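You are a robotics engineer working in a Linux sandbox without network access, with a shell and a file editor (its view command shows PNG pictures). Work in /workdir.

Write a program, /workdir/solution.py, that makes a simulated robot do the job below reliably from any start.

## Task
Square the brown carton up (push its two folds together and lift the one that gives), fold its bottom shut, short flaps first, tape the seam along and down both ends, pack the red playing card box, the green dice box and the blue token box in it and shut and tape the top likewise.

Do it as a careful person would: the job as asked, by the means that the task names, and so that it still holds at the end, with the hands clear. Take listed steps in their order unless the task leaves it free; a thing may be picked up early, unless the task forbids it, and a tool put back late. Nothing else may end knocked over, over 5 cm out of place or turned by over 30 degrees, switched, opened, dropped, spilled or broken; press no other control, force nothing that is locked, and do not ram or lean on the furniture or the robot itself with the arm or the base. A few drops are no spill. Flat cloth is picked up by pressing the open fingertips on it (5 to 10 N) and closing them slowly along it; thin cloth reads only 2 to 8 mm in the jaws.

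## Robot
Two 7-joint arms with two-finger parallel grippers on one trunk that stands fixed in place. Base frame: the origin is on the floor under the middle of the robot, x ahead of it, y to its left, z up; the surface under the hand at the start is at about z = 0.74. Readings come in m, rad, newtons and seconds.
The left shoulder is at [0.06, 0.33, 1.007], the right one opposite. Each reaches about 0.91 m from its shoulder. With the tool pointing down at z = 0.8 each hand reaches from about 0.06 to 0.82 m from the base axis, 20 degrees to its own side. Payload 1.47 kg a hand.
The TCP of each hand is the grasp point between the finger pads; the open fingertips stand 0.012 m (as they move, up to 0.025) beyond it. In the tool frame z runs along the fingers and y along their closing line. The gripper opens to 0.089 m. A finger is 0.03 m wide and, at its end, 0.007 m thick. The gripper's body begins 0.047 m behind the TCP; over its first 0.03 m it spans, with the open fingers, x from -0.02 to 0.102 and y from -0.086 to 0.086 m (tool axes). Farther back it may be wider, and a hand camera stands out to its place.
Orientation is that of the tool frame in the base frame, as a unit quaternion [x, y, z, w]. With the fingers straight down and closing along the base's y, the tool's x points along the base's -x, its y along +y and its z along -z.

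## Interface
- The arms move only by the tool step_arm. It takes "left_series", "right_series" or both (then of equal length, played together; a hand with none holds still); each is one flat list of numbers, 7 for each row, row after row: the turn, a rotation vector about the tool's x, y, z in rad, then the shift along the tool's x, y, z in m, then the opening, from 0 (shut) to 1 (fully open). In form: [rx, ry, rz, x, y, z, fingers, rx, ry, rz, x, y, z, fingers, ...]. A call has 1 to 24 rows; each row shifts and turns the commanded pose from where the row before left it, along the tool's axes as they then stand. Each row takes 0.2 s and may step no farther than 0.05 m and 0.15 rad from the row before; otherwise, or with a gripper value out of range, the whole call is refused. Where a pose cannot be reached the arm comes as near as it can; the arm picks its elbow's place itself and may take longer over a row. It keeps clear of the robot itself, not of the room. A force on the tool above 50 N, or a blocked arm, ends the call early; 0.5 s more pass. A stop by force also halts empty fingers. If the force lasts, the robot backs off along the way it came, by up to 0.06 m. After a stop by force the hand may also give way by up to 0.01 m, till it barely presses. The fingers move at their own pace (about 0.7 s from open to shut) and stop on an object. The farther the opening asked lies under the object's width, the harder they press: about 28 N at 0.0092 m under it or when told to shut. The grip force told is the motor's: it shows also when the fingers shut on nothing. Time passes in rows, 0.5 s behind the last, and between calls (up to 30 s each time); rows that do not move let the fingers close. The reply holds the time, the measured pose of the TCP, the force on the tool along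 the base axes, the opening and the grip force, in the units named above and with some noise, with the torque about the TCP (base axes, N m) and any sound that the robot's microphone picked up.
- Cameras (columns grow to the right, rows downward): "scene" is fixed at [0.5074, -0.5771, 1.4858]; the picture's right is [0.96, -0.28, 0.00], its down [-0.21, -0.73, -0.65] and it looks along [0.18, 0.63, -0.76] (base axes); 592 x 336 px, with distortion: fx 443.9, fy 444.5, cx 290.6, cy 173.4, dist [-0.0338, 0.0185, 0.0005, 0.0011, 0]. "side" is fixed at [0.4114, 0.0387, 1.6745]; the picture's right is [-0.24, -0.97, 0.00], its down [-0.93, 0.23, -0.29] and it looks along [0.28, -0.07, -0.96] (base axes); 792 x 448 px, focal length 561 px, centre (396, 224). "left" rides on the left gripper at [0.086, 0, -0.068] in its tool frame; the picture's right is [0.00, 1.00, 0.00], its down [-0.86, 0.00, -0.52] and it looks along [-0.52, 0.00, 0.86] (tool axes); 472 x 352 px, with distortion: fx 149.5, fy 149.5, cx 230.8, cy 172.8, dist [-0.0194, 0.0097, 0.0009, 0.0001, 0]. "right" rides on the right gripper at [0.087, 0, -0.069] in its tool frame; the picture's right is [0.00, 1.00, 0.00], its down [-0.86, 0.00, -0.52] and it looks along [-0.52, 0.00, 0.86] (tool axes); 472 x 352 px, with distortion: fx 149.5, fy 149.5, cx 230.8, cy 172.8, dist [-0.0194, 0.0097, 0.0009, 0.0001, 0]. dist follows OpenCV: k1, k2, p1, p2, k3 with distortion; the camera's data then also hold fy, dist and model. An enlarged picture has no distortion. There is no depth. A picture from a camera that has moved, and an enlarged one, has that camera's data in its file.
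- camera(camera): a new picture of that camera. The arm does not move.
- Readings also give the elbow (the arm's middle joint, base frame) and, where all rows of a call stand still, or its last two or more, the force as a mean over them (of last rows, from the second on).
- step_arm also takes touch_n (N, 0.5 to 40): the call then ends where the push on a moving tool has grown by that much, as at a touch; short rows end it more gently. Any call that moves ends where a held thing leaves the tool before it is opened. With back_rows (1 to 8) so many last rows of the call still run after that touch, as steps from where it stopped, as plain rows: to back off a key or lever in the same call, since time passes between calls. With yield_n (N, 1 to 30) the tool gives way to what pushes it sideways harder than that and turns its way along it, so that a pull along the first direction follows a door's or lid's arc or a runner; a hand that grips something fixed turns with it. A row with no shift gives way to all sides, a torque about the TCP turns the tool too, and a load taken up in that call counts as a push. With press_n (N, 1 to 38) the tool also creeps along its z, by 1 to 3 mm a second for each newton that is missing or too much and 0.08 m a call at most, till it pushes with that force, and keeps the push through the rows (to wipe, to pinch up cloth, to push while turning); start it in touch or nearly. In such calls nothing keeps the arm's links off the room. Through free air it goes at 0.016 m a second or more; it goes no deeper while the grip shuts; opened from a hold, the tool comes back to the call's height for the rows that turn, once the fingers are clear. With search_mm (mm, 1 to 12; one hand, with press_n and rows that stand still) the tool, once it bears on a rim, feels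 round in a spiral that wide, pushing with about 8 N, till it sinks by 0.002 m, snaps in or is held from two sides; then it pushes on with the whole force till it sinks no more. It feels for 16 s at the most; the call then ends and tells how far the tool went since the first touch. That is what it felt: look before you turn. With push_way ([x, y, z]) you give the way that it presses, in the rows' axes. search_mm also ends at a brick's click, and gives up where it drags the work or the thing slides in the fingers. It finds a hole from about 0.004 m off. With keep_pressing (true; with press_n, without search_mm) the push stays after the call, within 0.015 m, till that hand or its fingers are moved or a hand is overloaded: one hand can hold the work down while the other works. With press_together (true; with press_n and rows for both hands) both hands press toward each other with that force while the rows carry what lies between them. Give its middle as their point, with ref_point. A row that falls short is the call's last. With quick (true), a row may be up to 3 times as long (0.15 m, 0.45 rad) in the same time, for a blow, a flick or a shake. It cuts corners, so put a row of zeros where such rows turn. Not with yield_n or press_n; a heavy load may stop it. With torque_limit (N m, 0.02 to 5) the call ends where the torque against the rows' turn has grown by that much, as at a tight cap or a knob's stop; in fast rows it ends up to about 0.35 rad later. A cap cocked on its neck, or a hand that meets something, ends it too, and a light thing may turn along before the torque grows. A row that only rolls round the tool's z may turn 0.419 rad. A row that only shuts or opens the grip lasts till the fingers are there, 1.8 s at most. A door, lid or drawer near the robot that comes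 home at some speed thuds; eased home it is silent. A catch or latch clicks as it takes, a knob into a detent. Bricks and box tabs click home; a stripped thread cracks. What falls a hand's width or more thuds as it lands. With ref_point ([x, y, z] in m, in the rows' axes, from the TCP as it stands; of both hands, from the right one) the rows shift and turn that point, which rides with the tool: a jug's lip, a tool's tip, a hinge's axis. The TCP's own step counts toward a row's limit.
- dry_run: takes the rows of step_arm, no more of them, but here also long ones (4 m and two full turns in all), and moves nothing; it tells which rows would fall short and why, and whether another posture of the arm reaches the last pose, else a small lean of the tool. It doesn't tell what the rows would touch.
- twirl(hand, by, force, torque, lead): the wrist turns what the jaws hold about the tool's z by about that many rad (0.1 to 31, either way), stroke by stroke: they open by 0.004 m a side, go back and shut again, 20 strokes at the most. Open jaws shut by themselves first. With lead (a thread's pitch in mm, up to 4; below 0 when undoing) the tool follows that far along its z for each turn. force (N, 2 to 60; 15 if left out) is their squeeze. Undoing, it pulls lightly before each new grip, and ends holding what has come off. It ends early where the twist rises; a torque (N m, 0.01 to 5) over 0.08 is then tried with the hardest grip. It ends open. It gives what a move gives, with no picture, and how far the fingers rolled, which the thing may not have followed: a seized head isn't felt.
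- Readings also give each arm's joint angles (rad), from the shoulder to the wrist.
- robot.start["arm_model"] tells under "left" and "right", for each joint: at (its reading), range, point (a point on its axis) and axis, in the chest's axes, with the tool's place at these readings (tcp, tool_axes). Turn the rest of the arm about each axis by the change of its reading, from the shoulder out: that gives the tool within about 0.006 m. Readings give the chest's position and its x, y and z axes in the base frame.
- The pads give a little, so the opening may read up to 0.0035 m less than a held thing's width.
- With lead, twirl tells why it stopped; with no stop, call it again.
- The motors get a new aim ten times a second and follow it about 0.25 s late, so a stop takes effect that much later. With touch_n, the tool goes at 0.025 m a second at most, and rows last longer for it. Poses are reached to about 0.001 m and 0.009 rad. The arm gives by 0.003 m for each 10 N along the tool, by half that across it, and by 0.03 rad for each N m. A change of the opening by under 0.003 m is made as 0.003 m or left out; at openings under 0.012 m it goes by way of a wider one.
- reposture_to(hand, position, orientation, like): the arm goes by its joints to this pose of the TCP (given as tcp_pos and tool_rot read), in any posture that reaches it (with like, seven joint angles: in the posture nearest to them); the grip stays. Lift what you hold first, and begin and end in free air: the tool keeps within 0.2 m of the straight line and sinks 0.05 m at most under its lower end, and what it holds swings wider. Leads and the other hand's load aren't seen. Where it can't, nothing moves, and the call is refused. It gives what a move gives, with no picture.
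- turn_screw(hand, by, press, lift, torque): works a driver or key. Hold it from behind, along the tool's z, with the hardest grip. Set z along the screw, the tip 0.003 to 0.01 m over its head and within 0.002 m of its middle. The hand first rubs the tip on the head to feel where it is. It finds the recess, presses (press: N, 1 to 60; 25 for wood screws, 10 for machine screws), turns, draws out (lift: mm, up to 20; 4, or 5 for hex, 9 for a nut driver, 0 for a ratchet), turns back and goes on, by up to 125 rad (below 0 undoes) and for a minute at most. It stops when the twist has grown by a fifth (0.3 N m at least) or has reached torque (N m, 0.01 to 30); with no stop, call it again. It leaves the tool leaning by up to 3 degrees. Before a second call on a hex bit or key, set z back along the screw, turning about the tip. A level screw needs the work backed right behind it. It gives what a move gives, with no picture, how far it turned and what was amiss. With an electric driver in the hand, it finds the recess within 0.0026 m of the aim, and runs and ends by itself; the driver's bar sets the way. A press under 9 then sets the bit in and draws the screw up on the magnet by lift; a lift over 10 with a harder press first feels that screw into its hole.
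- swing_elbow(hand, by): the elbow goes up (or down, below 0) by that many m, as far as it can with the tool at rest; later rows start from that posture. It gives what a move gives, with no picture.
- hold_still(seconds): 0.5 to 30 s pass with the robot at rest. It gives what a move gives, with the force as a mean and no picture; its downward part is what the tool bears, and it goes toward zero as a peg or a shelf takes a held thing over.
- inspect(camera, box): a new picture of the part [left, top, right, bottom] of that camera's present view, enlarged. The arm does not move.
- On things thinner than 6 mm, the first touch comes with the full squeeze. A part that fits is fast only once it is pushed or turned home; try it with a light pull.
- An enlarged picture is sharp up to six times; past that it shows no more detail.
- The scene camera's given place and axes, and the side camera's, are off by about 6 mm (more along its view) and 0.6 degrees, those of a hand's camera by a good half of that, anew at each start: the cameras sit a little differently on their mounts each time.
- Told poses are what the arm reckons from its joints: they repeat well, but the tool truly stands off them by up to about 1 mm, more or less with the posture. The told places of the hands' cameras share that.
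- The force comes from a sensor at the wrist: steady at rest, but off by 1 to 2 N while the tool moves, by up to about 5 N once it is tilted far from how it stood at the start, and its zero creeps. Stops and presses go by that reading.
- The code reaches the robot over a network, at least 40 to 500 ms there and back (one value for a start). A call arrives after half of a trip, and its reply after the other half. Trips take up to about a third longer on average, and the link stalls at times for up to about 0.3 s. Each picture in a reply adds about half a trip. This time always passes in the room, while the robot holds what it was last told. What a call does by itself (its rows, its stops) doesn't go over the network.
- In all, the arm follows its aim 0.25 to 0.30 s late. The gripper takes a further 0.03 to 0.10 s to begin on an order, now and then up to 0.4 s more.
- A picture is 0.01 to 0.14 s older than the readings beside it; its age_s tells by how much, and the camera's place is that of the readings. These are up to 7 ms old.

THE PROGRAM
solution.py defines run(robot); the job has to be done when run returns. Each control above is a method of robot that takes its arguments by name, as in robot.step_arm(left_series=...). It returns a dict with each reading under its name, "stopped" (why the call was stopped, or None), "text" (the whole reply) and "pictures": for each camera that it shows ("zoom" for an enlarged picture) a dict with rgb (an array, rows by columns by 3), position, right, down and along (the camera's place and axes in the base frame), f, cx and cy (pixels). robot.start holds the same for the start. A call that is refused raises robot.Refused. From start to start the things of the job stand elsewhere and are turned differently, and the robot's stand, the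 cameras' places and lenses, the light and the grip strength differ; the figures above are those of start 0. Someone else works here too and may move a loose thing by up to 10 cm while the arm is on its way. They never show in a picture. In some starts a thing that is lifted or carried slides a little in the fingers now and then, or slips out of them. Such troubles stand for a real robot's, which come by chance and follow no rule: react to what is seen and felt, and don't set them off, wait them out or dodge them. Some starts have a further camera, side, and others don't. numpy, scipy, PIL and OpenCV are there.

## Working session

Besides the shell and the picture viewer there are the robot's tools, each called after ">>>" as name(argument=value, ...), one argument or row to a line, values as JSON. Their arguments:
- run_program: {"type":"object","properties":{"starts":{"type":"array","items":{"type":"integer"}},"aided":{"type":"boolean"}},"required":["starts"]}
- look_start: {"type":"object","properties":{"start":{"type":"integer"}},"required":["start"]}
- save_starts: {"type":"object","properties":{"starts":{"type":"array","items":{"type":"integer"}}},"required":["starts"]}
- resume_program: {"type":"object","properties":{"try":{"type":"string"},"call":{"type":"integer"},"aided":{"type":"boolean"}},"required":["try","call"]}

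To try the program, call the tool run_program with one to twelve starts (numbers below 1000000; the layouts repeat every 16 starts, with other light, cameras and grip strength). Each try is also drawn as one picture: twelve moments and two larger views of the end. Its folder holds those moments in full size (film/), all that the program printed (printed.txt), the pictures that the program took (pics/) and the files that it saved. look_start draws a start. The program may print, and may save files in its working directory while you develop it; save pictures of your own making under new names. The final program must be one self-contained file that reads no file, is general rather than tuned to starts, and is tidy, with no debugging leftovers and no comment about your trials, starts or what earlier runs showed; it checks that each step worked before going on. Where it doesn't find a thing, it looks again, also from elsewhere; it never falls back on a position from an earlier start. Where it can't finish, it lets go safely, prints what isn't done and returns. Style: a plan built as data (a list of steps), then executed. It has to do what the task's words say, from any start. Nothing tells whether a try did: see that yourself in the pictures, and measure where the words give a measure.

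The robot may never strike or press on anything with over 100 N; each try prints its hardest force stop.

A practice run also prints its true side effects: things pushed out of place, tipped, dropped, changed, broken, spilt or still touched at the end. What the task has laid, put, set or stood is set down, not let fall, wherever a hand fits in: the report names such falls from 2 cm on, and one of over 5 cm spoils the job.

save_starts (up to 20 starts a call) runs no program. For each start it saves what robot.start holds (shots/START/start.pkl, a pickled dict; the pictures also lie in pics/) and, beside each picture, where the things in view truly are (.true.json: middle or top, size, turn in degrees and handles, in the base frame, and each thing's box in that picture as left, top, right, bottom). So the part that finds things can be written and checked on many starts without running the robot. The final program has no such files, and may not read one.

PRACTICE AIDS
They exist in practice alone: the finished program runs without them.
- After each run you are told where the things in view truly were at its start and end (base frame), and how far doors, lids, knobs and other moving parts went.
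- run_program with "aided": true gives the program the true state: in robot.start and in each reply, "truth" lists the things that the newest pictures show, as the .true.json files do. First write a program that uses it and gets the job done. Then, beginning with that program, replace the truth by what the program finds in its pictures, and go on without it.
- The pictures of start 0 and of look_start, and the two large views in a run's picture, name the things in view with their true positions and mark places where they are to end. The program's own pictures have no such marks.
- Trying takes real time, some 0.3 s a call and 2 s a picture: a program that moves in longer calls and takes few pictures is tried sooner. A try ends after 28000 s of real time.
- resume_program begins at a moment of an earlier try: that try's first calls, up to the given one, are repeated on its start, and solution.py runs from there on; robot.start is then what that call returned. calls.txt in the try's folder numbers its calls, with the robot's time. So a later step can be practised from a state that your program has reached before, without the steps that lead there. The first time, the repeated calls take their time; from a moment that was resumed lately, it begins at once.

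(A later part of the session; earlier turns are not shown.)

View /workdir/runs/106_start138/film.png

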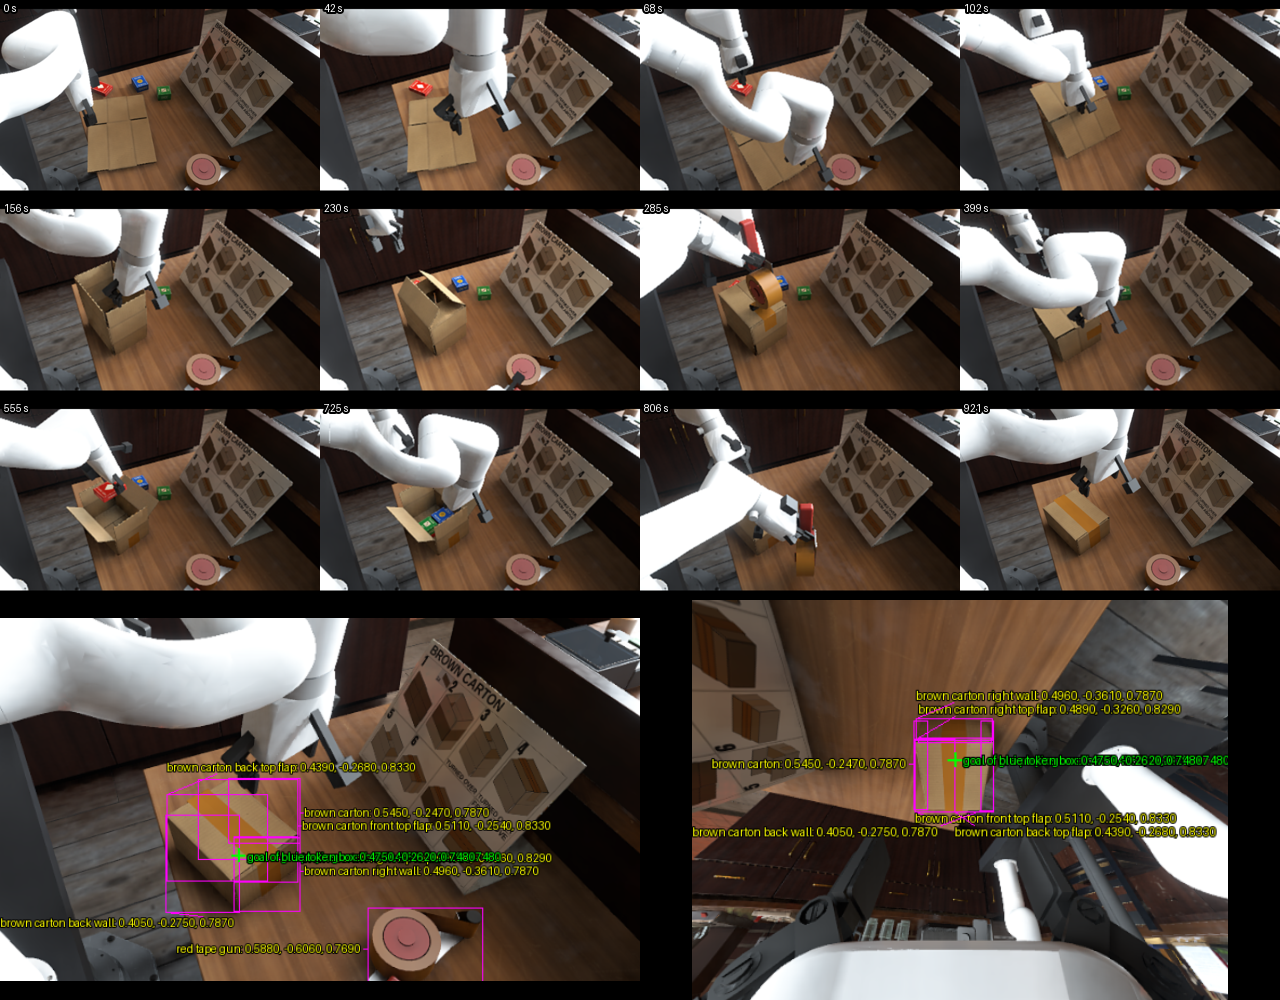

